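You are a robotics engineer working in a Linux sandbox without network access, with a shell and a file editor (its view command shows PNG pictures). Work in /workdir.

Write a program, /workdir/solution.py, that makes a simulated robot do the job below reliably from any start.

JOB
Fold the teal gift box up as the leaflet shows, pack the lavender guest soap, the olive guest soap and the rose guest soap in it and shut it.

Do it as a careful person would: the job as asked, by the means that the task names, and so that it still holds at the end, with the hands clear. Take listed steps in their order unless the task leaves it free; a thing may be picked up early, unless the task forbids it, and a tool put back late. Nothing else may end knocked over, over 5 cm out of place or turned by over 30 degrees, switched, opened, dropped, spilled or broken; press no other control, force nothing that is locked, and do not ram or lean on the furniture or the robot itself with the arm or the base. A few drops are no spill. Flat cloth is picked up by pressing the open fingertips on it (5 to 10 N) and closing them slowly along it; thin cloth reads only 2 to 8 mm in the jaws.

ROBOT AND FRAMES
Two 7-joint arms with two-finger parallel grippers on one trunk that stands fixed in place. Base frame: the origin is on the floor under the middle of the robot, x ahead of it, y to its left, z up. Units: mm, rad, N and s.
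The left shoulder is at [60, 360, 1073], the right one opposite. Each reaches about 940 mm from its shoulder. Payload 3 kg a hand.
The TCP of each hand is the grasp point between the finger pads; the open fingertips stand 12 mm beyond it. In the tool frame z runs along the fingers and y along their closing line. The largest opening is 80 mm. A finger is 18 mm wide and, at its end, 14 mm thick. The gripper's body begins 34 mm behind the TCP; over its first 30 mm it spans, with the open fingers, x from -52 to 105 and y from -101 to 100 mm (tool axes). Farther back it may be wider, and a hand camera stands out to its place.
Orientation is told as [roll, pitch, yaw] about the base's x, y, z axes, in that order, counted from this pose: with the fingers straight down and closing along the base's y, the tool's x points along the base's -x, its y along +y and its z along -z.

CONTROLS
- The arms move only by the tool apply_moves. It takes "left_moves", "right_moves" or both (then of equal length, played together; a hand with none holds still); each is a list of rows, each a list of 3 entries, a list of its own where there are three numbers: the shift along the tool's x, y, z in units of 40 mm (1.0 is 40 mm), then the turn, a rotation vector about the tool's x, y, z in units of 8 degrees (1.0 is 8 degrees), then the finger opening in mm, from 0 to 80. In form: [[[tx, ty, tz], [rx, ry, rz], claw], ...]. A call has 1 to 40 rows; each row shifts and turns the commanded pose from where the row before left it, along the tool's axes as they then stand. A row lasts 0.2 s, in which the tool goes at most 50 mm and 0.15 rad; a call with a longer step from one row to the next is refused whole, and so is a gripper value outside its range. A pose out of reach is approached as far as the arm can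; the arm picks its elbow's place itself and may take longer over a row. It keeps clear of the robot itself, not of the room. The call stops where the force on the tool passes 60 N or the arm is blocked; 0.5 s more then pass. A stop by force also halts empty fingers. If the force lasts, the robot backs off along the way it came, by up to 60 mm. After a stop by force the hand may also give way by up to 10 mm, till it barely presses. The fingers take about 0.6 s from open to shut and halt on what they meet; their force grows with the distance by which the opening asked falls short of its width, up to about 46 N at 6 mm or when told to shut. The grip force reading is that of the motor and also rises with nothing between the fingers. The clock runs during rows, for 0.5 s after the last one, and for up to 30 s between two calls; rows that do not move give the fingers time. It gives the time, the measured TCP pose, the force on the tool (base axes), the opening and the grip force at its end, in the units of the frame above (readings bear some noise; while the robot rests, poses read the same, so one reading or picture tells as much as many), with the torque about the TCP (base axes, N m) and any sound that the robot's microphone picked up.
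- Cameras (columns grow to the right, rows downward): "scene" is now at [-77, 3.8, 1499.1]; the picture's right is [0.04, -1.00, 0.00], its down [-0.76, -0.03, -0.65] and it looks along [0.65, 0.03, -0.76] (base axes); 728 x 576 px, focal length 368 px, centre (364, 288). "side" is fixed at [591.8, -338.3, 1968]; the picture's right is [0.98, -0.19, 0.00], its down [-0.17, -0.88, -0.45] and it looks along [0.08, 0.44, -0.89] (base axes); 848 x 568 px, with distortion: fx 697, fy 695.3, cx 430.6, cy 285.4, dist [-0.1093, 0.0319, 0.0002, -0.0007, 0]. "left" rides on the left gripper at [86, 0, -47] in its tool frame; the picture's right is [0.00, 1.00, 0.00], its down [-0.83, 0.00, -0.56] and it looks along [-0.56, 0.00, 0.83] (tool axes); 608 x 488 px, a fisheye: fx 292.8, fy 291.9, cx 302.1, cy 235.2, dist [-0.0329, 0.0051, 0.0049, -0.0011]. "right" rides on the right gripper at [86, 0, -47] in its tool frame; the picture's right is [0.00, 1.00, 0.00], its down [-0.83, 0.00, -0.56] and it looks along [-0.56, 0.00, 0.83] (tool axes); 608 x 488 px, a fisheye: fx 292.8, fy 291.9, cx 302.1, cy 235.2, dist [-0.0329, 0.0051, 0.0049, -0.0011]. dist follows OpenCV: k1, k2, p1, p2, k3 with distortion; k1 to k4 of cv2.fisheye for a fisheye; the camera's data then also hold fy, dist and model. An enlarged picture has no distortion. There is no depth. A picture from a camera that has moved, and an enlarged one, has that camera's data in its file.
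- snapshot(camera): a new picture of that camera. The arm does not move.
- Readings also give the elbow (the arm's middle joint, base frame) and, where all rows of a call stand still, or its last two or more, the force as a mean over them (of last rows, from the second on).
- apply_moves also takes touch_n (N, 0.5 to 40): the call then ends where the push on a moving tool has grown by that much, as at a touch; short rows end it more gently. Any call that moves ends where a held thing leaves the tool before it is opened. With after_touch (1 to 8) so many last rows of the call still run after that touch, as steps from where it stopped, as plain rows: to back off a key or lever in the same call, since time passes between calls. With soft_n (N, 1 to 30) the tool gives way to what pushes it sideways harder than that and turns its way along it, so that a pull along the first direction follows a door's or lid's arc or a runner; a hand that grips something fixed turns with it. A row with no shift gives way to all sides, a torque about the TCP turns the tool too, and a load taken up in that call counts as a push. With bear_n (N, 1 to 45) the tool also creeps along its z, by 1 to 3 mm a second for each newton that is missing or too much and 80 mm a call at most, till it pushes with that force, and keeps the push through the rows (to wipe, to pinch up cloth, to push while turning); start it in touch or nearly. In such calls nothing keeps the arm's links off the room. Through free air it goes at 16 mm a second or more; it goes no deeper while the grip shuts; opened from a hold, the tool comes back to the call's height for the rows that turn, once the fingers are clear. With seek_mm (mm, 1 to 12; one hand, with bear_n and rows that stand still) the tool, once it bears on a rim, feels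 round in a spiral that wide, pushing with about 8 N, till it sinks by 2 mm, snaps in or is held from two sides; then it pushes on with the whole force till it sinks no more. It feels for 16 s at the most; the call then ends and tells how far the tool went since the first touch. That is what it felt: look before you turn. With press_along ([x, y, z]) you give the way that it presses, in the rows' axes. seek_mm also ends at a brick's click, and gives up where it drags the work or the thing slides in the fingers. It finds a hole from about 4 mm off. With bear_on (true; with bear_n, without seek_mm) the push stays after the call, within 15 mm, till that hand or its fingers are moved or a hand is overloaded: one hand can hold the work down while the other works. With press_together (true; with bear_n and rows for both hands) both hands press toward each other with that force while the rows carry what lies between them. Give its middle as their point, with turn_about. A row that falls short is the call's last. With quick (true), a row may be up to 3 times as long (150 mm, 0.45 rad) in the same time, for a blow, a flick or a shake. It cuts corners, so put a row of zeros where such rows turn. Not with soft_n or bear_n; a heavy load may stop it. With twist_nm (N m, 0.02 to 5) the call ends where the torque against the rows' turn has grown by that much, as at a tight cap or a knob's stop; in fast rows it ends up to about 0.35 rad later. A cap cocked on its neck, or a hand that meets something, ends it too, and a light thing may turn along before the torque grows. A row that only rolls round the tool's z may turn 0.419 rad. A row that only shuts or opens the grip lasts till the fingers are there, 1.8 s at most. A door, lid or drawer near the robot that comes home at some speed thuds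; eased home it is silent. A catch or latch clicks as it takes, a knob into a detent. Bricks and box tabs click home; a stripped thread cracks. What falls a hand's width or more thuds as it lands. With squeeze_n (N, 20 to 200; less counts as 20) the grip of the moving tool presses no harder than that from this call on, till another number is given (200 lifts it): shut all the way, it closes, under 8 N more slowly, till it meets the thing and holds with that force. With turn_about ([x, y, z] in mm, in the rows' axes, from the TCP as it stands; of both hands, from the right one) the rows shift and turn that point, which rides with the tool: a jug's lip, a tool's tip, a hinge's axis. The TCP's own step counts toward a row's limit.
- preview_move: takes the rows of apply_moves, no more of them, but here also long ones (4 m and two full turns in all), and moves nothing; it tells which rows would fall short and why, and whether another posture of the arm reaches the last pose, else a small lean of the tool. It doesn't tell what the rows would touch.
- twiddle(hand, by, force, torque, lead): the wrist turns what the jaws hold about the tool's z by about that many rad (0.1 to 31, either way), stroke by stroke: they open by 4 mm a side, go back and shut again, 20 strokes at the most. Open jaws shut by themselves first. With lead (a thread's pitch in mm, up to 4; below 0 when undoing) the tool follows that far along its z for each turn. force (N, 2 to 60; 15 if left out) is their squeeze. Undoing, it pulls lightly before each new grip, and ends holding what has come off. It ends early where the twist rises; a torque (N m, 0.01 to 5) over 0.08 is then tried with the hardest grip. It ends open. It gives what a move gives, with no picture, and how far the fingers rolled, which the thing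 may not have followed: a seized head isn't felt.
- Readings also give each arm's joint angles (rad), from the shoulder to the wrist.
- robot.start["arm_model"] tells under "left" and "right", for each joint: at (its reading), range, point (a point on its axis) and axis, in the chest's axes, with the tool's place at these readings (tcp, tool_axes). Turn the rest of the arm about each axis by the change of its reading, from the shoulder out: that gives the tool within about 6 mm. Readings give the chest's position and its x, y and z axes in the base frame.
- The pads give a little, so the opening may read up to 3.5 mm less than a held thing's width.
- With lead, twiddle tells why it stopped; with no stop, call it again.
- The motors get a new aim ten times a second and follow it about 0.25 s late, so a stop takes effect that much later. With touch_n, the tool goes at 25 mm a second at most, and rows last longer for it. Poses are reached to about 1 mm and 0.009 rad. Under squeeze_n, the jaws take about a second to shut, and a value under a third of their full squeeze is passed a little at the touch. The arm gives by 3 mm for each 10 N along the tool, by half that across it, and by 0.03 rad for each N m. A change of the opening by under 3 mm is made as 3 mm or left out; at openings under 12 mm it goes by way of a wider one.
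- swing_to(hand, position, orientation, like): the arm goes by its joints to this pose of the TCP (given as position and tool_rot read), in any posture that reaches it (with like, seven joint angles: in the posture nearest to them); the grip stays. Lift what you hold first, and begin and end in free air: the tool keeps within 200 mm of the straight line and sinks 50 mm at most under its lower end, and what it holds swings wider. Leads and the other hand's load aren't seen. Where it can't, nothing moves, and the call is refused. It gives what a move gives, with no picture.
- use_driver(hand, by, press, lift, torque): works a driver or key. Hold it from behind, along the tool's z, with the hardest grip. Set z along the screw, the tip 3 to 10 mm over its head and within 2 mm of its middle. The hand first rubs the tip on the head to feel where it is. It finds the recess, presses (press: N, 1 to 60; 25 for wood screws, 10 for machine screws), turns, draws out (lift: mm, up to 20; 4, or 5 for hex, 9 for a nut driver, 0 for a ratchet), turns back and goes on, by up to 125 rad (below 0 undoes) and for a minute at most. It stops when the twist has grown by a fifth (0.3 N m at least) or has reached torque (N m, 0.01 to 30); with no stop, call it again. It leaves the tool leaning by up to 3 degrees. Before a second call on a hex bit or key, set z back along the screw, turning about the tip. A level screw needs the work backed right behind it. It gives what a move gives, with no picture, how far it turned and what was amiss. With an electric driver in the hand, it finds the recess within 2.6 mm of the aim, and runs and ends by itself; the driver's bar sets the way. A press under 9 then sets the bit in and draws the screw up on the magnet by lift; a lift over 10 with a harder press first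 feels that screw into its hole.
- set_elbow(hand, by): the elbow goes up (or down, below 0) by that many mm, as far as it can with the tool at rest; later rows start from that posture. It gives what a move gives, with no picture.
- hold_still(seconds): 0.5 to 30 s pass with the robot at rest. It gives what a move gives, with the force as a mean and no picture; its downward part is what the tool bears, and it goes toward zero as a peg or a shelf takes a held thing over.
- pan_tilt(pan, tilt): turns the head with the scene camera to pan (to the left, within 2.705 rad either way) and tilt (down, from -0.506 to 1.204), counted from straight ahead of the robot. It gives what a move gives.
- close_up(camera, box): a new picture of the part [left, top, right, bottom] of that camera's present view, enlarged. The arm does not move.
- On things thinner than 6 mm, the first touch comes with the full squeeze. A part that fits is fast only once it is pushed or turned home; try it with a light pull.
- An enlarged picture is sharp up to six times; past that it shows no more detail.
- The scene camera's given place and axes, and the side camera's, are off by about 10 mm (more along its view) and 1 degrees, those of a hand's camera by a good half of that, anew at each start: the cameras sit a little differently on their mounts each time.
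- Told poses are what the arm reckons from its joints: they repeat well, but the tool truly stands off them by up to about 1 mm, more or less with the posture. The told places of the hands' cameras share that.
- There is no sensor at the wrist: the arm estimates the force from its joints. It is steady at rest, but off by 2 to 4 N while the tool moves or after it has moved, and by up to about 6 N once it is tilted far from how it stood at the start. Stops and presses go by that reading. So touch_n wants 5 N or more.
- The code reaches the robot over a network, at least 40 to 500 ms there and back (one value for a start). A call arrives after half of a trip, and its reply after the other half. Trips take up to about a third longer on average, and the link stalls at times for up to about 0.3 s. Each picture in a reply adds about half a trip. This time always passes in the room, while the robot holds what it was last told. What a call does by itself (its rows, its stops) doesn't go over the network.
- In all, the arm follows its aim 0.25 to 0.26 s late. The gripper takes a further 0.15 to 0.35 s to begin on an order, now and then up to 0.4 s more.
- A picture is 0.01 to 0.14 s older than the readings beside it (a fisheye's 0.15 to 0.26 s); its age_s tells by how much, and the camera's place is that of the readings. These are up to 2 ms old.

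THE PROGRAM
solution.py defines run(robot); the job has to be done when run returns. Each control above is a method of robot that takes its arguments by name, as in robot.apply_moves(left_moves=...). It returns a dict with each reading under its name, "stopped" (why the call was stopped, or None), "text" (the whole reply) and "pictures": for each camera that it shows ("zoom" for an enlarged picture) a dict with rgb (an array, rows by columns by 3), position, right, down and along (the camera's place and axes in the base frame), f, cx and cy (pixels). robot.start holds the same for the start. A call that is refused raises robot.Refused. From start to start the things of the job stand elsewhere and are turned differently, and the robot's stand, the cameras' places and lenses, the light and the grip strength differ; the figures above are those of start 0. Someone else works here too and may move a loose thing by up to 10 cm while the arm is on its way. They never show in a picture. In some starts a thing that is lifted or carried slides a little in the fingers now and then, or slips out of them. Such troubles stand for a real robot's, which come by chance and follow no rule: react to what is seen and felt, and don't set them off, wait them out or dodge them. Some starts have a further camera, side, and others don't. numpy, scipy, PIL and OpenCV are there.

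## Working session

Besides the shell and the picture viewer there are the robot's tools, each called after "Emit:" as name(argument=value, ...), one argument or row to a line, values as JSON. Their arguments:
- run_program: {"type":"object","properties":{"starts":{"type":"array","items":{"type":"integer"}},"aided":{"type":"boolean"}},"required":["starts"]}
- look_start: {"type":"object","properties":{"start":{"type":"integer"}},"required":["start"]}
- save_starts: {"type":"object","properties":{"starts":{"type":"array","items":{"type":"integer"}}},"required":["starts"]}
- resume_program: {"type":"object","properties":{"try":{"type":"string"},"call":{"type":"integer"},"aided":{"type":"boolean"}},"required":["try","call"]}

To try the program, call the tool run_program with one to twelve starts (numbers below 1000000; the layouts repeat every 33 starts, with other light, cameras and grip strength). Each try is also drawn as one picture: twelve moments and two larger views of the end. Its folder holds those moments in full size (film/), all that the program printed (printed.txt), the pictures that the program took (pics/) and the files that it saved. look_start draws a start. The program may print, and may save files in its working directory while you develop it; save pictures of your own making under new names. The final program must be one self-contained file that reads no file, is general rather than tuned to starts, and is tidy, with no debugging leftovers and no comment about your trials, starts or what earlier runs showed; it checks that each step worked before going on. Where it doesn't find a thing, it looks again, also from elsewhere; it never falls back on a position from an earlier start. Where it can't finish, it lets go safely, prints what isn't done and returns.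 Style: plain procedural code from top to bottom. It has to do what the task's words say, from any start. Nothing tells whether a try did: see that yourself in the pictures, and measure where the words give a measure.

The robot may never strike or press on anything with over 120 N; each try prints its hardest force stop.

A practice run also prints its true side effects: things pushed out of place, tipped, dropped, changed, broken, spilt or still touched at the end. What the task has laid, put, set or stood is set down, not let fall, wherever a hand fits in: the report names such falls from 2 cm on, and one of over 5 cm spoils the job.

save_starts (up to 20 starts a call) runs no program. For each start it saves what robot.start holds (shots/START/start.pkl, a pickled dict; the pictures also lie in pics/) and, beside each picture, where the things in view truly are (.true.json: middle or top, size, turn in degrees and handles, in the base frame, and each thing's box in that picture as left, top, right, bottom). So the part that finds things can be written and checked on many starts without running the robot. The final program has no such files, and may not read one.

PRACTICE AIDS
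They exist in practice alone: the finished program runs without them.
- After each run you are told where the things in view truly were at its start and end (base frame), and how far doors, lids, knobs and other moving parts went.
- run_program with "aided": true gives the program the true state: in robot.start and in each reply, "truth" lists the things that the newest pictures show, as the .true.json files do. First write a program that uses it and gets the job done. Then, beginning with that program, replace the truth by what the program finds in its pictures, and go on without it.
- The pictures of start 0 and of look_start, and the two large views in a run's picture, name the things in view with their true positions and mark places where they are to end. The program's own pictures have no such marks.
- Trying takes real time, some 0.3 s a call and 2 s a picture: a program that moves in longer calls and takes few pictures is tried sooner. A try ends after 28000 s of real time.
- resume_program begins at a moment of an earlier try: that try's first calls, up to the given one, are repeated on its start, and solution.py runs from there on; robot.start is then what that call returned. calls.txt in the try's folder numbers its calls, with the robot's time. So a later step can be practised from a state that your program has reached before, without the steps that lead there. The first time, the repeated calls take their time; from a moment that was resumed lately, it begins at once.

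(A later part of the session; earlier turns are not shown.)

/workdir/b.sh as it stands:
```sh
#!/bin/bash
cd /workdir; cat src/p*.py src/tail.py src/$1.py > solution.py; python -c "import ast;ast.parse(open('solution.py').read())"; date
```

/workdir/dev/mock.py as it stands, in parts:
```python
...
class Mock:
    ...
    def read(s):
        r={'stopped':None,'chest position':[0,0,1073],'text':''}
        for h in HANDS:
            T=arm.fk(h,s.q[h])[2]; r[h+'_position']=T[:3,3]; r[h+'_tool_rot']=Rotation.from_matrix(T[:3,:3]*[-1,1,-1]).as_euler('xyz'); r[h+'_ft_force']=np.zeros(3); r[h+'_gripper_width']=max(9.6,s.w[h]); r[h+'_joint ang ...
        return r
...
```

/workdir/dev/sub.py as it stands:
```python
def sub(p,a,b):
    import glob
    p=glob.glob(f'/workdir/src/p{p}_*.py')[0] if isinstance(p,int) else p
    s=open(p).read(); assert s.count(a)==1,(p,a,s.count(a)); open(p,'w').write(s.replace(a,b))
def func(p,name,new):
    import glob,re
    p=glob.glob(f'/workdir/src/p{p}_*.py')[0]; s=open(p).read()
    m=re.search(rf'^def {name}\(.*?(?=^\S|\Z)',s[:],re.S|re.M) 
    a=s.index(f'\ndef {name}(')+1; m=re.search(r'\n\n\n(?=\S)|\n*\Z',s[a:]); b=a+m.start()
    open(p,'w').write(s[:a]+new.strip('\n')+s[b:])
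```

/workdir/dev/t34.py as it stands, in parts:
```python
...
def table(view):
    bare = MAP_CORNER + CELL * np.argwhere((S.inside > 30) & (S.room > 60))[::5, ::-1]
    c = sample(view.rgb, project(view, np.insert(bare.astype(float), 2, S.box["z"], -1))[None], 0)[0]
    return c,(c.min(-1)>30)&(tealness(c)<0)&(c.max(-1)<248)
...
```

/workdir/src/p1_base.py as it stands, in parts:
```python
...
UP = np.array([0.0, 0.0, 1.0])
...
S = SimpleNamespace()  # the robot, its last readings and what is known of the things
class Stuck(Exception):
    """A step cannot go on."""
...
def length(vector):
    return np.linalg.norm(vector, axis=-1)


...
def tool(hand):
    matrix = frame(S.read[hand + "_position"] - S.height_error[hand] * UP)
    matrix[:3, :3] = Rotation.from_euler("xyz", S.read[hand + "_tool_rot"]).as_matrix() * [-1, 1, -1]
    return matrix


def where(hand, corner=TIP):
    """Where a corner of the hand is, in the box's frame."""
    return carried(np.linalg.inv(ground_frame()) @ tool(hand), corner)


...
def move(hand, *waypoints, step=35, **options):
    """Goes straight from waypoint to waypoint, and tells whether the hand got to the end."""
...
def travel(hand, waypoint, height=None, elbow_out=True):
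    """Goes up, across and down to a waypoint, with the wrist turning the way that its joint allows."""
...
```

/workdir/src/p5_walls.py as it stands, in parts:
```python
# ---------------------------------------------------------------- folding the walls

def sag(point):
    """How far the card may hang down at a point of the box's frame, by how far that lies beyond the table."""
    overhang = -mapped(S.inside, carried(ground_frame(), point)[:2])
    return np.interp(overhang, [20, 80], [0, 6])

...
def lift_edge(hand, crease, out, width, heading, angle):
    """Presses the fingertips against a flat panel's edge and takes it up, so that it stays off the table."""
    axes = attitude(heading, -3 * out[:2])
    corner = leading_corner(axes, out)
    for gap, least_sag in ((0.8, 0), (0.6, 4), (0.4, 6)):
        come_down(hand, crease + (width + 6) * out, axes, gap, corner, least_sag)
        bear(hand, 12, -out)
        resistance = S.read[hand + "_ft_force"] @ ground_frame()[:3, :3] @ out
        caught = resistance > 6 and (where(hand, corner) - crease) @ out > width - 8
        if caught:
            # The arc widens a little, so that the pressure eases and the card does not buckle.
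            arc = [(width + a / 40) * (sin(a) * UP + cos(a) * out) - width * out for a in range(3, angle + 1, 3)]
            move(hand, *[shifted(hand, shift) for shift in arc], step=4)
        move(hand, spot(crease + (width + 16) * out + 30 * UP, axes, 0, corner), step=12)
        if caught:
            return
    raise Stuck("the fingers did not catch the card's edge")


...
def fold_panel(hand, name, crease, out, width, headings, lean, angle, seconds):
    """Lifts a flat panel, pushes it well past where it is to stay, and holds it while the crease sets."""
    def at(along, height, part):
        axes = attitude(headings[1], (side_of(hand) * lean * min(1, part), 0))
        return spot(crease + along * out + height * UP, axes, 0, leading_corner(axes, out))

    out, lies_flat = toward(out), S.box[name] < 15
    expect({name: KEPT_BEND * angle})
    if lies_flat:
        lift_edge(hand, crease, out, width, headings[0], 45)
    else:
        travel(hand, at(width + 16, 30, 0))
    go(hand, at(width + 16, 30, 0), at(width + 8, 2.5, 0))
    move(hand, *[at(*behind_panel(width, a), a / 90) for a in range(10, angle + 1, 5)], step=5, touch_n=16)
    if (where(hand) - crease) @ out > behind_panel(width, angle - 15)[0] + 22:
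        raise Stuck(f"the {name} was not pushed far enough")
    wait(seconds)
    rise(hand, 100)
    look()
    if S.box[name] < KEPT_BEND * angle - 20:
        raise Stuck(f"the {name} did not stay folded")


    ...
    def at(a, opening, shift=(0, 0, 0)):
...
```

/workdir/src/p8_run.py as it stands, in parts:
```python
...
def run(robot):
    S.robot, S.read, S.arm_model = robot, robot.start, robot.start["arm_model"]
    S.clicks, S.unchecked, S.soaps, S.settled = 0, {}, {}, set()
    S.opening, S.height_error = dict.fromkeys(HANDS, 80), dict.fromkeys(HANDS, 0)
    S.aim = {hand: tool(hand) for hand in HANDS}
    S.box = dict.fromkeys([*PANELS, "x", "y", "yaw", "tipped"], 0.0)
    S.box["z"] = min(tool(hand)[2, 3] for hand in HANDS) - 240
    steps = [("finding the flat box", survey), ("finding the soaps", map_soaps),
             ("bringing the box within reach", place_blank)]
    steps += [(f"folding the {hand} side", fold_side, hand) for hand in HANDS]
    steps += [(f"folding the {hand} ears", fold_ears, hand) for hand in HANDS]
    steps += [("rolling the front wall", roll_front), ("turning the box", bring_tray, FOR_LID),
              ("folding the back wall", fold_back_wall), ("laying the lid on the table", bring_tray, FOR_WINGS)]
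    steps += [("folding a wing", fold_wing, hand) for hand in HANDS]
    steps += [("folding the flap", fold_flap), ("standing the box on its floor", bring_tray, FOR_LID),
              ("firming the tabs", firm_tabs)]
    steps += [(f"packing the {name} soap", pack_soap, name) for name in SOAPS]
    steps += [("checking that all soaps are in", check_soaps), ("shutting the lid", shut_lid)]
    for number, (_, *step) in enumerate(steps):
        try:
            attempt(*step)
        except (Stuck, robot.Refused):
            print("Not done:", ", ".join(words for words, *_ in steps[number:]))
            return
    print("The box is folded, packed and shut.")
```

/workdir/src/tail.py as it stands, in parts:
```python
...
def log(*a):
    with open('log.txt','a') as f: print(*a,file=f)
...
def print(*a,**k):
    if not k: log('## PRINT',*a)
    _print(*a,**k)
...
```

```bash
cd /workdir && echo > src/m2.py && cat > dev/t38.py <<'E'
import glob,re,collections,numpy as np
np.set_printoptions(precision=1,suppress=True,linewidth=220)
D=collections.defaultdict(list)
for f in sorted(glob.glob('runs/05[5-9]_*/log.txt')+glob.glob('runs/0[67]*/log.txt')):
    for l in open(f):
        m=re.search(r't\d+ (\S*)lift_edge/bear (\w) \[(.*?)\] F',l)
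        if m:
            p=np.array(m[3].split(),float); k=m[1].split('/')[0][-5:]
            v=abs(p[0]) if 'side' in k or 'wing' in k else abs(p[1])
            D[k,m[2]].append((v,f.split('/')[1]))
for k,v in D.items():
    a=np.array([x for x,_ in v]); v.sort()
    print(k,len(a),np.percentile(a,[5,25,50,75,95]),v[:3],v[-2:],[x for x,r in v if '344' in r])
E
python dev/t38.py | sed 's/np.float64//g'; grep "## look" runs/072_start344/log.txt | cut -c1-60 | head -16; cat src/p4_look.py
```

```text
('_side', 'L') 54 [155.5 156.7 157.1 157.7 158.2] [((144.3), '062_start79'), ((152.9), '072_start377'), ((155.4), '055_start10')] [((158.4), '060_start68'), ((158.8), '060_start70')] [(157.0)]
('_side', 'R') 52 [154.9 155.9 156.7 157.5 158.1] [((154.4), '060_start68'), ((154.6), '060_start66'), ((154.8), '055_start9')] [((158.5), '058_start14'), ((159.0), '059_start16')] [(157.8)]
('front', 'R') 56 [171.6 173.8 175.2 176.5 177.5] [((161.5), '055_start8'), ((166.6), '058_start12'), ((170.9), '061_start71')] [((177.7), '056_start10'), ((178.7), '060_start69')] [(172.0)]
('_wing', 'L') 51 [143.8 144.4 144.7 145.1 145.5] [((143.3), '058_start6'), ((143.5), '072_start20'), ((143.6), '058_start10')] [((145.8), '060_start66'), ((146.0), '060_start68')] [(145.2)]
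('_wing', 'R') 51 [142.8 143.5 144.1 144.6 145.5] [((139.5), '062_start81'), ((142.3), '059_start15'), ((142.6), '072_start433')] [((145.6), '061_start77'), ((145.8), '055_start8')] [(144.1)]
('_flap', 'R') 51 [271.8 273.3 274.  274.7 276.1] [((269.4), '072_start344'), ((270.7), '059_start15'), ((271.6), '061_start71')] [((277.1), '055_start9'), ((277.3), '058_start6')] [(269.4)]
('mbda>', 'R') 1 [176.6 176.6 176.6 176.6 176.6] [((176.6), '057_start10')] [((176.6), '057_start10')] []
## look 1.00/1.00 47 [543.9  28.8 -51.7] LS=0 RS=0 LFE=0 RFE
## look 1.00/1.00 58 [564.9  -1.9 -68.4] LS=0 RS=0 LFE=0 RFE
## look 1.00/1.00 92 [565.5  -2.5 -68.5] LS=79 RS=0 LFE=0 RF
## look 1.00/1.00 117 [565.8  -2.  -68.5] LS=79 RS=78 LFE=0 
## look 1.00/0.99 149 [565.5  -1.2 -68.5] LS=73 RS=78 LFE=75
## look 1.00/1.00 181 [565.8  -1.4 -68.5] LS=73 RS=73 LFE=75
## look 0.89/0.92 222 [562.1  -4.1 -68.1] LS=73 RS=73 LFE=75
## look 0.99/0.99 234 [608.7 -30.2  -5. ] LS=90 RS=90 LFE=90
## look 1.00/1.00 248 [607.9 -30.   -5.1] LS=90 RS=90 LFE=90
## look 1.00/1.00 tip1 260 [766.9  40.5  89.6] LS=90 RS=90 L
## look 0.99/0.99 tip1 286 [767.4  39.7  89.5] LS=90 RS=90 L
## look 0.99/0.99 tip1 311 [767.9  41.2  89.7] LS=90 RS=90 L
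## look 0.94/0.91 tip1 336 [766.7  42.2  90. ] LS=90 RS=90 L
## look 0.96/0.96 tip1 337 [766.8  42.4  90.1] LS=90 RS=90 L
## look 0.98/0.91 tip1 357 [767.2  41.6  90.1] LS=90 RS=90 L
## look 0.95/0.95 tip1 358 [767.1  41.9  90.1] LS=90 RS=90 L
# ---------------------------------------------------------------- finding the box

def mount_unknowns(camera):
    return [(S.mount[camera], k, 10 if k < 3 else 1) for k in range(6)]


def box_field(view):
    """A view's tealness, with allowance for a warm colour cast on the box."""
    colours = view.rgb[(silhouette(view, box_faces()) > 0) & (tealness(view.rgb, 1.3) > 5)]
    if len(colours) < 2000:
        return tealness(view.rgb)
    red, green, blue = np.median(colours, 0)
    return tealness(view.rgb, min(TEAL_RATIO, 0.75 * (green + blue) / 2 / (red + 1)))


def fit_box(view, unknowns, reach):
    return fit(view, box_field(view), box_faces, unknowns, reach)


def box_close_up():
    return close_up(np.vstack(box_faces()), 60)


def view_from_above(hand, point, aside=0, turn=0, height=185):
    """A view of a point on the table from the hand's camera."""
    out = point[:2] - SHOULDER[hand]
    heading = heading_of(out) + 180
    out = out + (85 * toward(heading + turn) + aside * toward(heading + 90))[:2]
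    place = SHOULDER[hand] + out * np.clip(length(out), 330, 740) / length(out)
    above = spot((*place, S.box["z"] + height), attitude(heading + turn), 80, within=np.eye(4))
    travel(hand, above, elbow_out=False)
    return snapshot(hand)


def views_of_the_table():
    """One view after another, for as long as something is not found."""
    S.scene = snapshot("scene")
    yield S.scene
    for hand, x, y in (("right", 560, -200), ("left", 650, 50), ("left", 600, 350)):
        yield view_from_above(hand, np.array([x, y]), height=230)
        park(hand)


def read_creases(view, panels):
    """Finds how far these panels are folded, up to the angles given, and gives the share of the outline seen."""
    teal = box_field(view) > 0
    for name, most in 3 * list(panels.items()):
        scores = {}
        for S.box[name] in np.linspace(0, most, 19):
            scores[S.box[name]] = overlap(view, box_faces(), teal) + S.box[name] / 20000
        S.box[name] = max(scores, key=scores.get)
    return fit_box(view, place_unknowns(S.box) + [(S.box, name, 1) for name in panels], 8)


def expect(angles):
    """Notes how far panels are about to be folded, for the next look to check."""
    S.box.update(angles)
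    S.unchecked.update(angles)


def half_folded():
    return {name: angle / 2 for name, angle in S.unchecked.items() if name in PANELS}


def match_box():
    """Tries the box as expected, a little out of place and half folded. Gives the best share seen and that box."""
    park(*HANDS)
    before, view, trials = dict(S.box), box_close_up(), []
    panels = {name: angle for name, angle in S.unchecked.items() if name in PANELS}
    stances = (0, 1) if "tipped" in S.unchecked else [S.box["tipped"]]
    for shape, tipped, reach in product(({}, half_folded()), stances, (5, 30)):
        S.box.update({**before, **shape}, tipped=tipped)
        fit_box(view, place_unknowns(S.box), reach)
        trials.append((read_creases(view, panels) - 0.03 * bool(shape), dict(S.box)))
    S.box.update(before)
    return best_of(trials)


def look():
    """Finds where the box is now, and how far the panels that were last worked on are folded."""
    if 0 < S.box["back wall"] < BACK_BEND + 3 and not S.box["tipped"]:
        S.unchecked.setdefault("back wall", BACK_BEND)  # it sags under the open lid's weight
    before, sprung = dict(S.box), {**S.box, **half_folded()}
    trials = [(0.65, None), match_box()]
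    if best_of(trials)[0] < 0.78:
        loose = {name: before[name] for name in PANELS if before[name] not in (0, 90)}
        if before["tipped"]:
            loose.pop("back wall", None)
        if before["back wall"]:
            loose["tipped"] = 1
        S.unchecked = {**loose, **S.unchecked}
        trials.append(match_box())
        for view in views_of_the_table():
            for shape in (before, sprung):
                S.box.update(shape)
                trials += [match_box()] if search_box(view, True) else []
            if best_of(trials)[1]:
                break
    found = best_of(trials)[1]
    S.box.update(found or before)
    if not found:
        raise Stuck("the box is not to be seen as it should be")
    S.unchecked = {}


def align_scene_camera():
    """Corrects the scene camera's place so that it shows the box where the left hand's camera did."""
    park(*HANDS)
    view = box_close_up()
    fit_box(view, mount_unknowns("scene")[3:], 45)
    return fit_box(view, mount_unknowns("scene"), 10) > 0.6


def survey():
    """Finds the flat blank, feels the table's height, and uses the blank to correct the cameras' places."""
    S.mount = {camera: np.zeros(6) for camera in ("scene", *HANDS)}
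    for hand in HANDS:
        out = tool(hand)[:2, 3] - SHOULDER[hand]
        go(hand, (frame((*(out * (340 / length(out) - 1)), 0)) @ tool(hand), 80))
    park(*HANDS)
    if not any(search_box(view, view.camera != "scene") for view in views_of_the_table()):
        raise Stuck("the flat box is nowhere to be seen")
    park(*HANDS)
    first_view = box_close_up()
    fit_box(first_view, place_unknowns(S.box) + [(S.box, "z", 50)], 15)
    middle = carried(ground_frame(), BALANCE)
    travel("left", spot(middle + 70 * UP, attitude(180), 0, within=np.eye(4)))
    touch_down("left", 120, step=4)
    rise("left", where("left")[2] + 8)
    touch_down("left", 30, step=1)
    S.box["z"] += where("left")[2] - CARD - TOUCH_GAP

    views = [view_from_above("left", middle, aside, turn) for aside, turn in ((100, 50), (-100, 50), (0, -110))]
    fit_box(views[2], place_unknowns(S.box), 45)
    for width in np.geomspace(25, 3, 8):
        matches = [match_outline(view, box_field(view), box_faces, width) for view in views]
        adjust(place_unknowns(S.box) + mount_unknowns("left"), [misses for misses, _ in matches], width / 3)
    if (min(share for _, share in matches) < 0.5 or not align_scene_camera()
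            or match_outline(first_view, box_field(first_view), box_faces, 8)[1] < 0.6):
        raise Stuck("the views of the flat box do not agree")
    map_table()
```

View /workdir/runs/072_start344/look311.jpg

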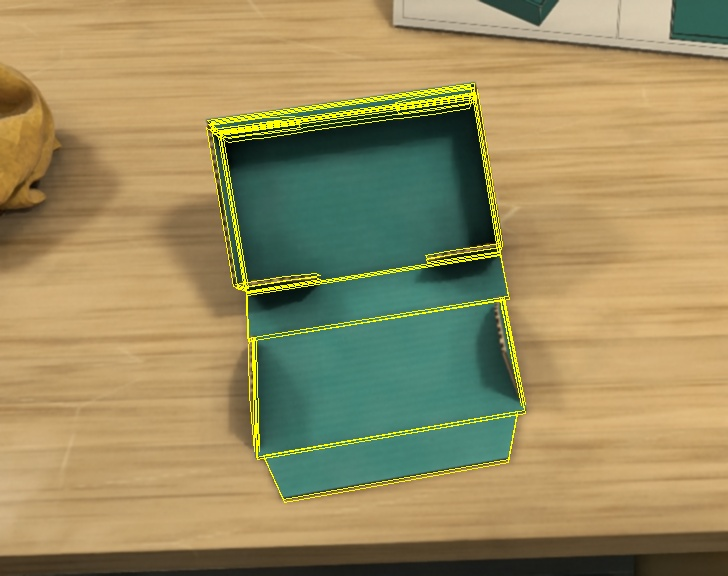

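```bash
cd /workdir && grep -n "lift_edge" src/p*.py && python - <<'E'
exec(open('dev/sub.py').read())
sub(5,'''    """Presses the fingertips against a flat panel's edge and takes it up, so that it stays off the table."""
''','''    """Presses the fingertips against a flat panel's edge and takes it up, so that it stays off the table.

    Gives how much farther out than expected the edge was felt.
    """
''')
sub(5,'''        caught = resistance > 6 and (where(hand, corner) - crease) @ out > width - 8
''','''        farther = (where(hand, corner) - crease) @ out - width + EDGE_GIVE
        caught = resistance > 6 and farther > -7
''')
sub(5,'''        if caught:
            return
''','''        if caught:
            return farther
''')
sub(5,'''        lift_edge(hand, crease, out, width, headings[0], 45)
    else:
        travel(hand, at(width + 16, 30, 0))
''','''        S.edge_error[name] = lift_edge(hand, crease, out, width, headings[0], 45)
    else:
        travel(hand, at(width + 16, 30, 0))
    crease = crease + min(2, S.edge_error.get(name, 0)) * out
''')
sub(5,'''folding the walls

''','''folding the walls

EDGE_GIVE = 2  # how far the card's edge yields to the fingertips


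''')
sub(8,"S.clicks, S.unchecked, S.soaps, S.settled = 0, {}, {}, set()","S.clicks, S.unchecked, S.edge_error, S.soaps, S.settled = 0, {}, {}, {}, set()")
E
./b.sh m1
```

```text
src/p5_walls.py:94:def lift_edge(hand, crease, out, width, heading, angle):
src/p5_walls.py:129:        lift_edge(hand, crease, out, width, headings[0], 45)
src/p5_walls.py:203:        lift_edge("right", crease, out, width, 0, 60)
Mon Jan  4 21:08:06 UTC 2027
```

Emit:
run_program(
  starts=[344],
  aided=true,
)

```text
start 344: the program ran to its end; ended at 1045 s after 482 calls; force stops 0; side effects: none; picture: runs/073_start344/film.png
truly, at the start (base frame, mm): teal gift box middle [600.0, -25.0, 742.0], turned -34.0 degrees; lavender guest soap middle [562.0, -360.0, 761.0], turned -68.0 degrees; teal gift box inside top [601.0, -23.0, 744.0], turned -34.0 degrees; olive guest soap middle [630.0, -337.0, 761.0], turned -71.0 degrees; rose guest soap middle [698.0, -313.0, 761.0], turned -74.0 degrees; teal gift box left side middle [500.0, 42.0, 742.0], turned to 0.0 degrees (shut 90.0, open 0.0); teal gift box left back ear middle [547.0, 113.0, 742.0], turned to 0.0 degrees (shut 90.0, open 0.0); teal gift box left front ear middle [452.0, -31.0, 742.0], turned to -0.0 degrees (shut 90.0, open 0.0); hand towel middle [512.0, -666.0, 1173.0], its own corners [[392.0, -646.0, 1045.0], [625.0, -698.0, 1047.0], [628.0, -675.0, 1055.0], [397.0, -636.0, 1057.0]], 6% lying open; soap drying board middle [630.0, -337.0, 746.0], turned -71.0 degrees; teal gift box front wall middle [553.0, -96.0, 742.0], turned to -0.0 degrees (shut 90.0, open 0.0); teal gift box back wall middle [648.0, 47.0, 742.0], turned to -0.0 degrees (shut 90.0, open 0.0); teal gift box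 left lid wing middle [603.0, 177.0, 742.0], turned to 0.0 degrees (shut 90.0, open 0.0); teal gift box wall top middle [538.0, -119.0, 742.0], turned to -0.0 degrees (shut 90.0, open 0.0); teal gift box inner wall middle [523.0, -141.0, 742.0], turned to -0.0 degrees (shut 90.0, open 0.0); teal gift box lid middle [693.0, 114.0, 742.0], turned to -0.0 degrees (shut 90.0, open 0.0)
truly, at the end (base frame, mm): teal gift box middle [609.0, -32.0, 742.0], turned -7.0 degrees; lavender guest soap middle [651.0, -29.0, 754.0], turned -97.0 degrees; teal gift box inside top [609.0, -30.0, 744.0], turned -7.0 degrees; olive guest soap middle [608.0, -23.0, 754.0], turned -97.0 degrees; rose guest soap middle [566.0, -18.0, 754.0], turned -97.0 degrees; hand towel middle [512.0, -666.0, 1173.0], its own corners [[392.0, -646.0, 1045.0], [625.0, -698.0, 1047.0], [628.0, -675.0, 1055.0], [397.0, -636.0, 1057.0]], 6% lying open; teal gift box left front ear middle [535.0, -82.0, 766.0], turned to 89.6 degrees (shut 90.0, open 0.0)
truly, parts that move: teal gift box left side turns from 90 (shut) to 0 (open) degrees: 0 at the start, 0 to 133.3 on the way, 89.8 at the end; teal gift box left back ear turns from 90 (shut) to 0 (open) degrees: 0 at the start, 0 to 152.6 on the way, 89.4 at the end; teal gift box left front ear turns from 90 (shut) to 0 (open) degrees: -0 at the start, -0 to 126.9 on the way, 89.6 at the end; teal gift box front wall turns from 90 (shut) to 0 (open) degrees: -0 at the start, -0 to 90.6 on the way, 89.4 at the end; teal gift box back wall turns from 90 (shut) to 0 (open) degrees: -0 at the start, -0.6 to 90.5 on the way, 87.6 at the end; teal gift box left lid wing turns from 90 (shut) to 0 (open) degrees: 0 at the start, 0 to 171.2 on the way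, 99.9 at the end; teal gift box wall top turns from 90 (shut) to 0 (open) degrees: -0 at the start, -0 to 98.4 on the way, 90.6 at the end; teal gift box inner wall turns from 90 (shut) to 0 (open) degrees: -0 at the start, -0 to 112.7 on the way, 88.5 at the end
bring_tray: the left hand did not get where it was sent (it fell short)
The box is folded, packed and shut.
```

```bash
cd /workdir && grep "## look" runs/073_start344/log.txt | cut -c1-110; sed -n '/done 13/,/done 14/p' runs/073_start344/log.txt | cut -c1-150| grep -v "travel\|park"; grep -B4 -A3 "PRINT bring" runs/073_start344/log.txt | cut -c1-220;  grep -B4 -A3 "PRINT fold_wing" runs/072_start20/log.txt | cut -c1-220
```

```text
## look 1.00/1.00 47 t76 [616. -38. -46.] err [-2.9 -0.  -1.3  0.1] 
## look 1.00/1.00 58 t101 [564.  18. -63.] err [-2.5  0.1 -1.3  0. ] 
## look 1.00/1.00 92 t179 [565.  17. -63.] err [-2.1 -0.1 -1.3  0.2] LS=78/78
## look 1.00/1.00 117 t240 [565.  16. -63.] err [-1.9 -0.6 -1.3  0.2] RS=78/78
## look 0.99/0.99 149 t311 [566.  16. -63.] err [-2.1  0.  -1.3  0.1] LS=73/72 LFE=75/65 LBE=87/89
## look 1.00/1.00 181 t385 [565.  17. -63.] err [-2.6 -0.3 -1.3  0. ] RS=74/75 LFE=75/65 RFE=75/65 RBE=86/88
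## look 0.87/0.88 220 t469 [562.  14. -63.] err [-3.3  0.3 -1.3  0.5] LS=73/89 RS=74/89 LFE=75/90 RFE=75/90 FW
## look 0.99/0.99 232 t495 [609. -29.  -5.] err [-2.2 -0.1 -1.3  0.4] 
## look 1.00/1.00 246 t534 [608. -29.  -4.] err [-1.9  0.1 -1.3 -0.3] BW=40/40
## look 1.00/1.00 tip1 258 t564 [766.  40.  90.] err [-3.6  1.2 -0.6 -0.2] 
## look 0.99/0.99 tip1 283 t626 [766.  40.  90.] err [-3.5  1.2 -1.6 -0.2] RW=99/100
## look 0.98/0.99 tip1 308 t688 [765.  41.  90.] err [-3.7  1.2 -0.6 -0. ] LW=93/101
## look 0.97/0.94 tip1 333 t743 [765.  42.  90.] err [-5.1  0.3 -0.6  0.2] FL=70/60
## look 0.97/1.00 348 t778 [610. -29.  -5.] err [-1.1  0.3 -1.3 -0.1] WT=90/80 IW=90/99 FL=70/60
## look 0.85/0.96 360 t802 [609. -30.  -6.] err [-2.5  0.2 -1.3 -0.7] WT=90/79 IW=90/100 FL=70/60
## look 0.98/0.97 370 t826 [609. -30.  -5.] err [-2.   0.3 -1.3 -0.5] FL=70/60
## look 0.97/0.97 394 t865 [608. -30.  -6.] err [-2.9  0.4 -1.3 -0.7] FL=70/60
## look 0.97/0.98 418 t904 [608. -30.  -6.] err [-2.7  0.4 -1.3 -0.8] FL=70/60
## look 0.96/0.97 441 t942 [609. -27.  -6.] err [-1.3  1.3 -1.3 -0.3] FL=70/60
## done 13 fold_wing 308 t688
312 t699 fold_flap/hold_down/press_on/touch_down L [ 12.4 148.2   4.5] F [1 1 1] g36.1 touch
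313 t701 fold_flap/hold_down/press_on/bear L [ 12.1 147.9   3.9] F [ 7 10 31] g36.4
317 t710 fold_flap/fold_panel/lift_edge/come_down R [-60.3 281.1   1.2] F [1 0 2] g0.0 touch
318 t711 fold_flap/fold_panel/lift_edge/come_down R [-60.3 281.6   1.6] F [ 2  0 -1] g0.0
319 t713 fold_flap/fold_panel/lift_edge/bear R [-60.7 269.1   2. ] F [-3 11  2] g0.0 box=(755,41,783,90,42)
320 t716 fold_flap/fold_panel/lift_edge R [-60.8 257.4  30. ] F [-3  5 -2] g0.0 FL=44
321 t718 fold_flap/fold_panel/lift_edge R [-59.2 288.1  30.9] F [-1 -3 -1] g0.0 FL=18
322 t719 fold_flap/fold_panel R [-60.3 278.6   1.9] F [ 1 -1 -1] g0.0
323 t725 fold_flap/fold_panel R [-59.4 219.2  29. ] F [0 2 5] g0.0 FL=112
324 t726 fold_flap/fold_panel/wait
325 t728 fold_flap/fold_panel/rise R [-60.3 218.9  97.8] F [ 2 -1 -3] g0.0 FL=60
333 t743 ook/look/match_box/box_close_up/close_up
## look 0.97/0.94 tip1 333 t743 [765.  42.  90.] err [-5.1  0.3 -0.6  0.2] FL=70/60
## done 14 fold_flap 333 t743
338 t755 bring_tray/take_tray/grip L [  0.9  -7.  103.6] F [ 1 -1  2] g8.7 WT=82 IW=99 box=(749,42,782,90,41)
339 t761 bring_tray/carry_tray L [  1.1 -58.1  33.7] F [ 1  1 12] g8.7 box=(611,-30,742,-5,0)
340 t764 bring_tray/leave_tray/grip L [  0.5 -57.7  33.6] F [-1  2  1] g39.8 WT=80
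341 t765 bring_tray/leave_tray L [ -0.3 -57.1  69.2] F [2 1 0] g39.8
## PRINT bring_tray: the left hand did not get where it was sent (it fell short)
342 t767 let_go L [ -0.6 -57.4 114.3] F [-1  2  1] g39.8
343 t768 let_go/grip L [ -0.7 -57.4 114.2] F [0 2 1] g79.8
344 t769 let_go/rise L [ -0.8 -57.2 119.8] F [0 2 1] g79.8
315 t728 fold_wing/fold_panel/lift_edge/bear L [143.5 189.    2.4] F [12 -2  5] g0.0
316 t731 fold_wing/fold_panel/lift_edge L [129.9 188.7  31.9] F [ 6 -2  6] g0.0
317 t733 fold_wing/fold_panel/lift_edge L [154.6 189.2  30.2] F [-4 -3  3] g0.0
318 t734 fold_wing/fold_panel L [146.6 189.4   2. ] F [-1 -1  1] g0.0
## PRINT fold_wing: the left hand did not get where it was sent (it fell short)
319 t736 let_go L [147.3 189.4  46.5] F [-2  0  2] g0.0
320 t738 let_go/grip L [147.6 189.1  46.7] F [-2 -1  3] g79.9
321 t739 let_go/rise L [147.6 189.3 120.1] F [-4 -1  2] g79.9
```

```bash
cd /workdir && grep "^341 " runs/073_start344/text.txt | cut -c1-600; grep "^31[78] " runs/072_start20/text.txt | cut -c1-600; sed -n '/^def rows_/,/^def bear/p' src/p1_base.py | head -120; grep -n "^def " src/p1_base.py | tr '\n' ' '
```

```text
341 ['left_joint angles: [-0.105, 1.257, 1.141, 1.475, -1.199, 1.196, -1.998]', 'left_elbow: [377.0, 317.9, 1137.9]', 'right_joint angles: [0.36, -0.853, -0.072, 2.695, -0.056, 1.302, 0.326]', 'right_elbow: [-110.0, -430.0, 1343.2]', "left joints allow a turn about the tool's z of: [1.571, -5.061]"]
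317 ['left_joint angles: [-1.203, 0.819, 1.033, 2.334, -1.25, 0.77, 0.96]', 'left_elbow: [220.1, 577.1, 1258.0]', 'right_joint angles: [0.438, 1.031, 0.421, 1.442, -0.302, 0.63, -0.869]', 'right_elbow: [326.2, -198.1, 1169.8]', "left joints allow a turn about the tool's z of: [4.538, -2.618]"]
318 ['left_joint angles: [-1.159, 0.887, 0.958, 2.306, -1.297, 0.709, 0.972]', 'left_elbow: [232.0, 585.1, 1236.0]', 'right_joint angles: [0.438, 1.031, 0.421, 1.443, -0.302, 0.627, -0.869]', 'right_elbow: [326.1, -198.0, 1171.1]', "left joints allow a turn about the tool's z of: [4.538, -2.793]"]
35:def cos(angle): 39:def sin(angle): 43:def toward(heading): 47:def heading_of(vector): 51:def wrap(angle, period=360): 55:def length(vector): 59:def frame(place=(0, 0, 0), turn=(0, 0, 0)): 66:def turned_about(point, turn): 70:def turn_of(matrix): 74:def carried(matrix, points): 91:def make_panels(): 123:def ground_frame(): 128:def tray_frame(): 133:def box_faces(): 146:def tool(hand): 152:def where(hand, corner=TIP): 157:def attitude(heading, lean=(0, 0)): 166:def spot(point, axes, opening, corner=TIP, within=None): 173:def shifted(hand, shift=(0, 0, 0), opening=None): 178:def play(paths, **options): 200:def move(hand, *waypoints, step=35, **options): 212:def go(hand, *waypoints, **options): 217:def grip(hand, opening, **options): 223:def touch_down(hand, depth, step=1.5): 228:def bear(hand, force, along=-UP, **options): 234:def wait(seconds): 238:def rise(hand, height): 247:def wrist_turn(hand, pose): 252:def clear_height(): 256:def posture(hand, pose, swivel): 280:def swing(hand, pose, swivel=0): 292:def is_parked(hand): 296:def travel(hand, waypoint, height=None, elbow_out=True): 312:def park(*hands): 
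```

```bash
cd /workdir && sed -n '146,325p' src/p1_base.py; grep -h "PRINT" runs/05[5-9]_*/log.txt runs/0[67]*/log.txt | sort | uniq -c | sort -rn | cut -c1-130; cat runs/064_*/printed.txt | sort | uniq -c | cut -c1-120
```

```text
def tool(hand):
    matrix = frame(S.read[hand + "_position"] - S.height_error[hand] * UP)
    matrix[:3, :3] = Rotation.from_euler("xyz", S.read[hand + "_tool_rot"]).as_matrix() * [-1, 1, -1]
    return matrix


def where(hand, corner=TIP):
    """Where a corner of the hand is, in the box's frame."""
    return carried(np.linalg.inv(ground_frame()) @ tool(hand), corner)


def attitude(heading, lean=(0, 0)):
    """Tool axes with the fingers down, the camera toward the heading and the wrist leant toward x and y."""
    z = -np.array([*np.tan(np.radians(lean)), 1.0])
    z /= length(z)
    y = np.cross(z, toward(heading))
    y /= length(y)
    return np.column_stack([np.cross(y, z), y, z])


def spot(point, axes, opening, corner=TIP, within=None):
    """A waypoint that puts a corner of the hand on a point of the box's frame, or of the frame given."""
    matrix = frame(np.asarray(point) - axes @ corner)
    matrix[:3, :3] = axes
    return (ground_frame() if within is None else within) @ matrix, opening


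def shifted(hand, shift=(0, 0, 0), opening=None):
    """A waypoint at a shift, along the box's axes, from where the hand is aimed."""
    return frame(ground_frame()[:3, :3] @ shift) @ S.aim[hand], S.opening[hand] if opening is None else opening


def play(paths, **options):
    """Runs one row for each waypoint of each hand's path, and tells whether the hands got to the end."""
    moves = {}
    for hand, path in paths.items():
        rows = moves[hand + "_moves"] = []
        for pose, opening in path:
            step = np.linalg.inv(S.aim[hand]) @ pose
            rows.append([(step[:3, 3] / 40).tolist(), (turn_of(step) / 8).tolist(), float(opening)])
            S.aim[hand], S.opening[hand] = pose, opening
    S.read = S.robot.apply_moves(**moves, **options)
    S.clicks += str(S.read.get("heard", "")).count("click")
    arrived = not S.read["stopped"]
    for hand in paths:
        force = length(S.read[hand + "_ft_force"])
        miss = np.linalg.inv(tool(hand)) @ S.aim[hand]
        arrived = arrived and length(miss[:3, 3]) < 5 + 0.35 * force and length(turn_of(miss)) < 5
        # Under a load the tool stands off its aim, and the next rows count from the aim.
        if not arrived or force < 5 or "bear_n" in options:
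            S.aim[hand] = tool(hand)
    return arrived


def move(hand, *waypoints, step=35, **options):
    """Goes straight from waypoint to waypoint, and tells whether the hand got to the end."""
    path, last = [], S.aim[hand]
    for pose, opening in waypoints:
        leg = np.linalg.inv(last) @ pose
        shift, turn = leg[:3, 3], turn_of(leg)
        rows = int(max(length(shift) / step, length(turn) / 8)) + 1
        path += [(last @ frame(shift * k / rows, turn * k / rows), opening) for k in range(1, rows + 1)]
        last = pose
    return all(play({hand: path[k:k + 40]}, **options) for k in range(0, len(path), 40))


def go(hand, *waypoints, **options):
    if not move(hand, *waypoints, **options):
        raise Stuck(f"the {hand} hand did not get where it was sent ({S.read['stopped'] or 'it fell short'})")


def grip(hand, opening, **options):
    """Opens or shuts the fingers and gives the opening that they came to."""
    move(hand, shifted(hand, opening=opening), **options)
    return S.read[hand + "_gripper_width"]


def touch_down(hand, depth, step=1.5):
    if move(hand, shifted(hand, -depth * UP), step=step, touch_n=6) or not S.read["stopped"]:
        raise Stuck(f"the {hand} hand felt nothing under it")


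def bear(hand, force, along=-UP, **options):
    """Presses along a direction of the box's frame."""
    along = tool(hand)[:3, :3].T @ ground_frame()[:3, :3] @ along
    play({hand: [shifted(hand)] * 6}, bear_n=force, press_along=along.tolist(), **options)


def wait(seconds):
    S.read = S.robot.hold_still(seconds=seconds)


def rise(hand, height):
    """Lifts the fingertips to a height over the table, first easing off what they press on."""
    if length(S.read[hand + "_ft_force"]) > 8:
        move(hand, shifted(hand, 20 * UP), step=8)
        S.aim[hand] = tool(hand)
    if where(hand)[2] < height - 5:
        move(hand, shifted(hand, (height - where(hand)[2]) * UP), step=20)


def wrist_turn(hand, pose):
    """How far the wrist is turned from the middle of its range."""
    return wrap(heading_of(pose[:3, 0]) - heading_of(SHOULDER[hand] - pose[:2, 3]) - 45 * SIDES[hand])


def clear_height():
    return max(100, np.vstack(box_faces())[:, 2].max() - S.box["z"] + 50)


def posture(hand, pose, swivel):
    """Joint angles, in rad, that put the tool at a pose with the elbow swung outward by an angle."""
    model, side = S.arm_model[hand], SIDES[hand]

    def misses(angles):
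        link, joints = frame(S.read["chest position"]), []
        for point, axis, turn in zip(model["point"], np.array(model["axis"]), np.degrees(angles - model["at"])):
            joints.append(carried(link, point))
            link = link @ turned_about(point, turn * axis)
        elbow, wrist = joints[3] - joints[0], joints[4] - joints[0]
        out = np.cross(wrist, UP)
        swung = np.degrees(np.arctan2(side * elbow @ out, elbow @ np.cross(out, wrist) / length(wrist)))
        askew = link[:3, :3] @ np.transpose(model["tool_axes"]) - pose[:3, :3]
        return [*(carried(link, model["tcp"]) - pose[:3, 3]), *(100 * askew.ravel()), swung - swivel]

    bearing = side * heading_of(pose[:2, 3] - SHOULDER[hand])
    guess = [bearing - 1.6 * swivel, 45, 1.5 * swivel, 120, -1.5 * swivel, 55, -side * wrist_turn(hand, pose) - 45]
    angles = least_squares(misses, np.radians(guess), max_nfev=40).x
    if swivel and angles[1] < 0:  # the shoulder's three joints give the same posture in two ways
        angles[:3] = angles[:3] * [1, -1, 1] + [np.pi, 0, np.pi]
    middle = np.mean(model["range"], 1)
    return middle + wrap(angles - middle, 2 * np.pi)


def swing(hand, pose, swivel=0):
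    """Goes through free air by the joints, and tells whether the robot found a way."""
    orientation = Rotation.from_matrix(pose[:3, :3] * [-1, 1, -1]).as_euler("xyz")
    try:
        S.read = S.robot.swing_to(hand=hand, position=pose[:3, 3].tolist(), orientation=orientation.tolist(),
                                  like=posture(hand, pose, swivel).tolist())
    except S.robot.Refused:
        return False
    S.aim[hand] = tool(hand)
    return True


def is_parked(hand):
    return length(tool(hand)[:3, 3] - PARK[hand]) < 10


def travel(hand, waypoint, height=None, elbow_out=True):
    """Goes up, across and down to a waypoint, with the wrist turning the way that its joint allows."""
    height, (end, opening) = height or clear_height(), waypoint
    over = frame(max(0, S.box["z"] + height - carried(end, TIP)[2]) * UP) @ end
    way = over[:3, 3] - PARK[hand]
    if is_parked(hand) and length(way) > 10:
        move(hand, (frame(0.4 * way) @ S.aim[hand], opening), step=45)
        swing(hand, frame(-0.08 * way) @ over, ELBOW_OUT[hand] * elbow_out)
    rise(hand, height)
    start = S.aim[hand]
    turn = wrist_turn(hand, end) - wrist_turn(hand, start)
    turn += wrap(heading_of(end[:3, 0]) - heading_of(start[:3, 0]) - turn)
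    halfway = frame((over[:3, 3] - start[:3, 3]) / 2) @ turned_about(start[:3, 3], turn / 2 * UP) @ start
    go(hand, *[(pose, opening) for pose in ([halfway] if abs(turn) > 120 else []) + [over, end]])


def park(*hands):
    """Takes the arms out of the scene camera's view of the work."""
    hands = [hand for hand in hands if not is_parked(hand)]
    for hand in hands:
        rise(hand, clear_height() + 20)
    for hand in hands:
        pose, opening = spot(PARK[hand], attitude(180), S.opening[hand], (0, 0, 0), np.eye(4))
        swing(hand, frame(0.4 * (tool(hand)[:3, 3] - PARK[hand])) @ pose, PARKED_ELBOW[hand])
        travel(hand, (pose, opening))


     58 ## PRINT The box is folded, packed and shut.
      9 ## PRINT bring_tray: the box is not to be seen as it should be
      6 ## PRINT pack_soap: the fingers did not get the olive soap
      5 ## PRINT shut_lid: the lid did not stay shut
      5 ## PRINT shut_lid: the left hand did not get where it was sent (stopped in row 11 (left hand): the force on the tool chang
      5 ## PRINT roll_front: the inner wall does not go down over the ears
      4 ## PRINT survey: the views of the flat box do not agree
      4 ## PRINT pack_soap: the lavender soap is not where it was seen
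      4 ## PRINT map_soaps: the right hand did not get where it was sent (it fell short)
      4 ## PRINT fold_side: the fingers came down on something
      4 ## PRINT fold_flap: the flap did not stay folded
      3 ## PRINT bring_tray: the fingers did not get the front wall
      3 ## PRINT Not done: standing the box on its floor, packing the lavender soap, packing the olive soap, packing the rose soap
      2 ## PRINT roll_front: the fingers came down on something
      2 ## PRINT place_blank: the left hand did not get where it was sent (it fell short)
      2 ## PRINT pack_soap: the right hand did not get where it was sent (stopped in row 4 (right hand): the held thing left the t
      2 ## PRINT pack_soap: the fingers did not get the rose soap
      2 ## PRINT fold_wing: the left hand came down on something
      2 ## PRINT bring_tray: the left hand did not get where it was sent (it fell short)
      2 ## PRINT Not done: shutting the lid
      2 ## PRINT Not done: rolling the front wall, turning the box, folding the back wall, laying the lid on the table, folding a 
      1 ## PRINT roll_front: the tabs did not click home
      1 ## PRINT roll_front: the right hand did not get where it was sent (stopped in row 4 (right hand): the force on the tool pa
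      1 ## PRINT roll_front: the fingers did not get the front wall
      1 ## PRINT pack_soap: the right hand did not get where it was sent (stopped in row 9 (right hand): the held thing left the t
      1 ## PRINT pack_soap: the lavender soap slipped out of the fingers
      1 ## PRINT pack_soap: the fingers did not get down beside the olive soap
      1 ## PRINT fold_wing: the left hand did not get where it was sent (it fell short)
      1 ## PRINT fold_flap: the flap was not pushed far enough
      1 ## PRINT fold_ears: the left hand did not get where it was sent (stopped in row 3 (right hand): the force on the tool pass
      1 ## PRINT excess 7.8 [542.8 175.4   9.2] [86.5, 83.8]
      1 ## PRINT excess 7.8 [542.7 175.3   9.1] [86.5, 83.8]
      1 ## PRINT excess 5.7 [542.6 175.2   9.2] [86.7, 84.8]
      1 ## PRINT excess 2.6 [542.8 175.2   9.3] [86.9, 86.9]
      1 ## PRINT excess 1.0 [542.7 175.1   9.3] [87.0, 88.1]
      1 ## PRINT excess 1.0 [542.7 175.1   9.1] [87.4, 92.3]
      1 ## PRINT excess 1.0 [542.5 175.2   9.1] [87.1, 89.5]
      1 ## PRINT Not done: packing the lavender soap, packing the olive soap, packing the rose soap, checking that all soaps are i
      1 ## PRINT Not done: folding the right side, folding the left ears, folding the right ears, rolling the front wall, turning 
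      1 ## PRINT Not done: folding the flap, standing the box on its floor, firming the tabs, packing the lavender soap, packing t
      1 ## PRINT Not done: finding the soaps, bringing the box within reach, folding the left side, folding the right side, foldin
      1 ## PRINT Not done: finding the flat box, finding the soaps, bringing the box within reach, folding the left side, folding 
      1 Not done: packing the lavender soap, packing the olive soap, packing the rose soap, checking that all soaps are 
      4 The box is folded, packed and shut.
      1 pack_soap: the fingers did not get down beside the lavender soap
      3 pack_soap: the lavender soap is not where it was seen
```

```bash
cd /workdir && python - <<'E'
exec(open('dev/sub.py').read())
func(1,'go','''
def go(hand, *waypoints, **options):
    """A move that has to get to its end. A small miss is made up for."""
    arrived = move(hand, *waypoints, **options)
    if not arrived and not S.read["stopped"] and length((tool(hand) - waypoints[-1][0])[:3, 3]) < 12:
        arrived = move(hand, waypoints[-1], **options)
    if not arrived:
        raise Stuck(f"the {hand} hand did not get where it was sent ({S.read['stopped'] or 'it fell short'})")
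''')
sub(5,'''+ 30 * UP, axes, 0, corner), step=12)
        if caught:
''','''+ 30 * UP, axes, 0, corner), step=12)
        S.aim[hand] = tool(hand)
        if caught:
''')
E
for s in 404 368; do sed -n '/done 17/,/done 18/p' runs/072_start$s/log.txt | grep "## soap\|PRINT\|take_soap [LR]\|take_soap/grip" | cut -c1-120; echo; done; for d in runs/072_*; do echo $d $(grep -c "soap .* none" $d/log.txt); done
```

```text
## soap rose scene [696. -97. 770.] 36
## soap olive scene [ 689. -168.  770.] 36
## soap olive right [ 689. -166.  767.] 36
449 t1073 pack_soap/take_soap R [  48.2 -272.3   60.4] F [-1  0  2] g79.9
450 t1076 pack_soap/take_soap R [  47.6 -272.5   15.1] F [2 0 2] g79.9
451 t1077 pack_soap/take_soap/grip R [  47.5 -272.4   15.2] F [2 0 2] g0.0
## PRINT pack_soap: the fingers did not get the olive soap
## soap rose scene [696. -97. 770.] 36
## soap olive scene [ 671. -225.  770.] 36
## soap olive right [ 671. -223.  767.] 36
466 t1103 pack_soap/take_soap R [  26.7 -328.    61.4] F [ 1 -1  1] g79.7
467 t1106 pack_soap/take_soap R [  26.4 -328.3   15.3] F [ 1 -1  2] g79.7
468 t1108 pack_soap/take_soap/grip R [  26.9 -328.3   15.1] F [ 1 -1  2] g59.1
## soap olive scene [619. 109. 762.] 36

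## soap rose scene [ 647. -289.  761.] 36
## soap olive scene [ 577. -270.  761.] 36
## soap olive right [ 577. -271.  760.] 36
442 t1034 pack_soap/take_soap R [ -27.2 -276.1   63.1] F [-1  3  2] g80.0
443 t1036 pack_soap/take_soap R [ -27.8 -275.6   17.2] F [0 2 1] g80.0
444 t1038 pack_soap/take_soap/grip R [ -27.9 -275.5   16.9] F [-1  2  1] g0.0
## PRINT pack_soap: the fingers did not get the olive soap
## soap rose scene [ 647. -289.  761.] 36
## soap olive scene [ 532. -245.  761.] 36
## soap olive right [ 532. -246.  761.] 36
459 t1060 pack_soap/take_soap R [ -73.9 -255.    63.5] F [-3  2  1] g80.0
460 t1063 pack_soap/take_soap R [ -73.5 -255.    17.4] F [-2  2  0] g80.0
461 t1065 pack_soap/take_soap/grip R [ -73.5 -255.    17.5] F [-3  2  0] g59.2
## soap olive scene [630.   9. 754.] 36

runs/072_start20 9
runs/072_start344 9
runs/072_start368 6
runs/072_start375 6
runs/072_start377 9
runs/072_start404 14
runs/072_start433 15
runs/072_start450 11
```

```bash
cd /workdir && ./b.sh m1
```

```text
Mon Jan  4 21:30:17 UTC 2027
```

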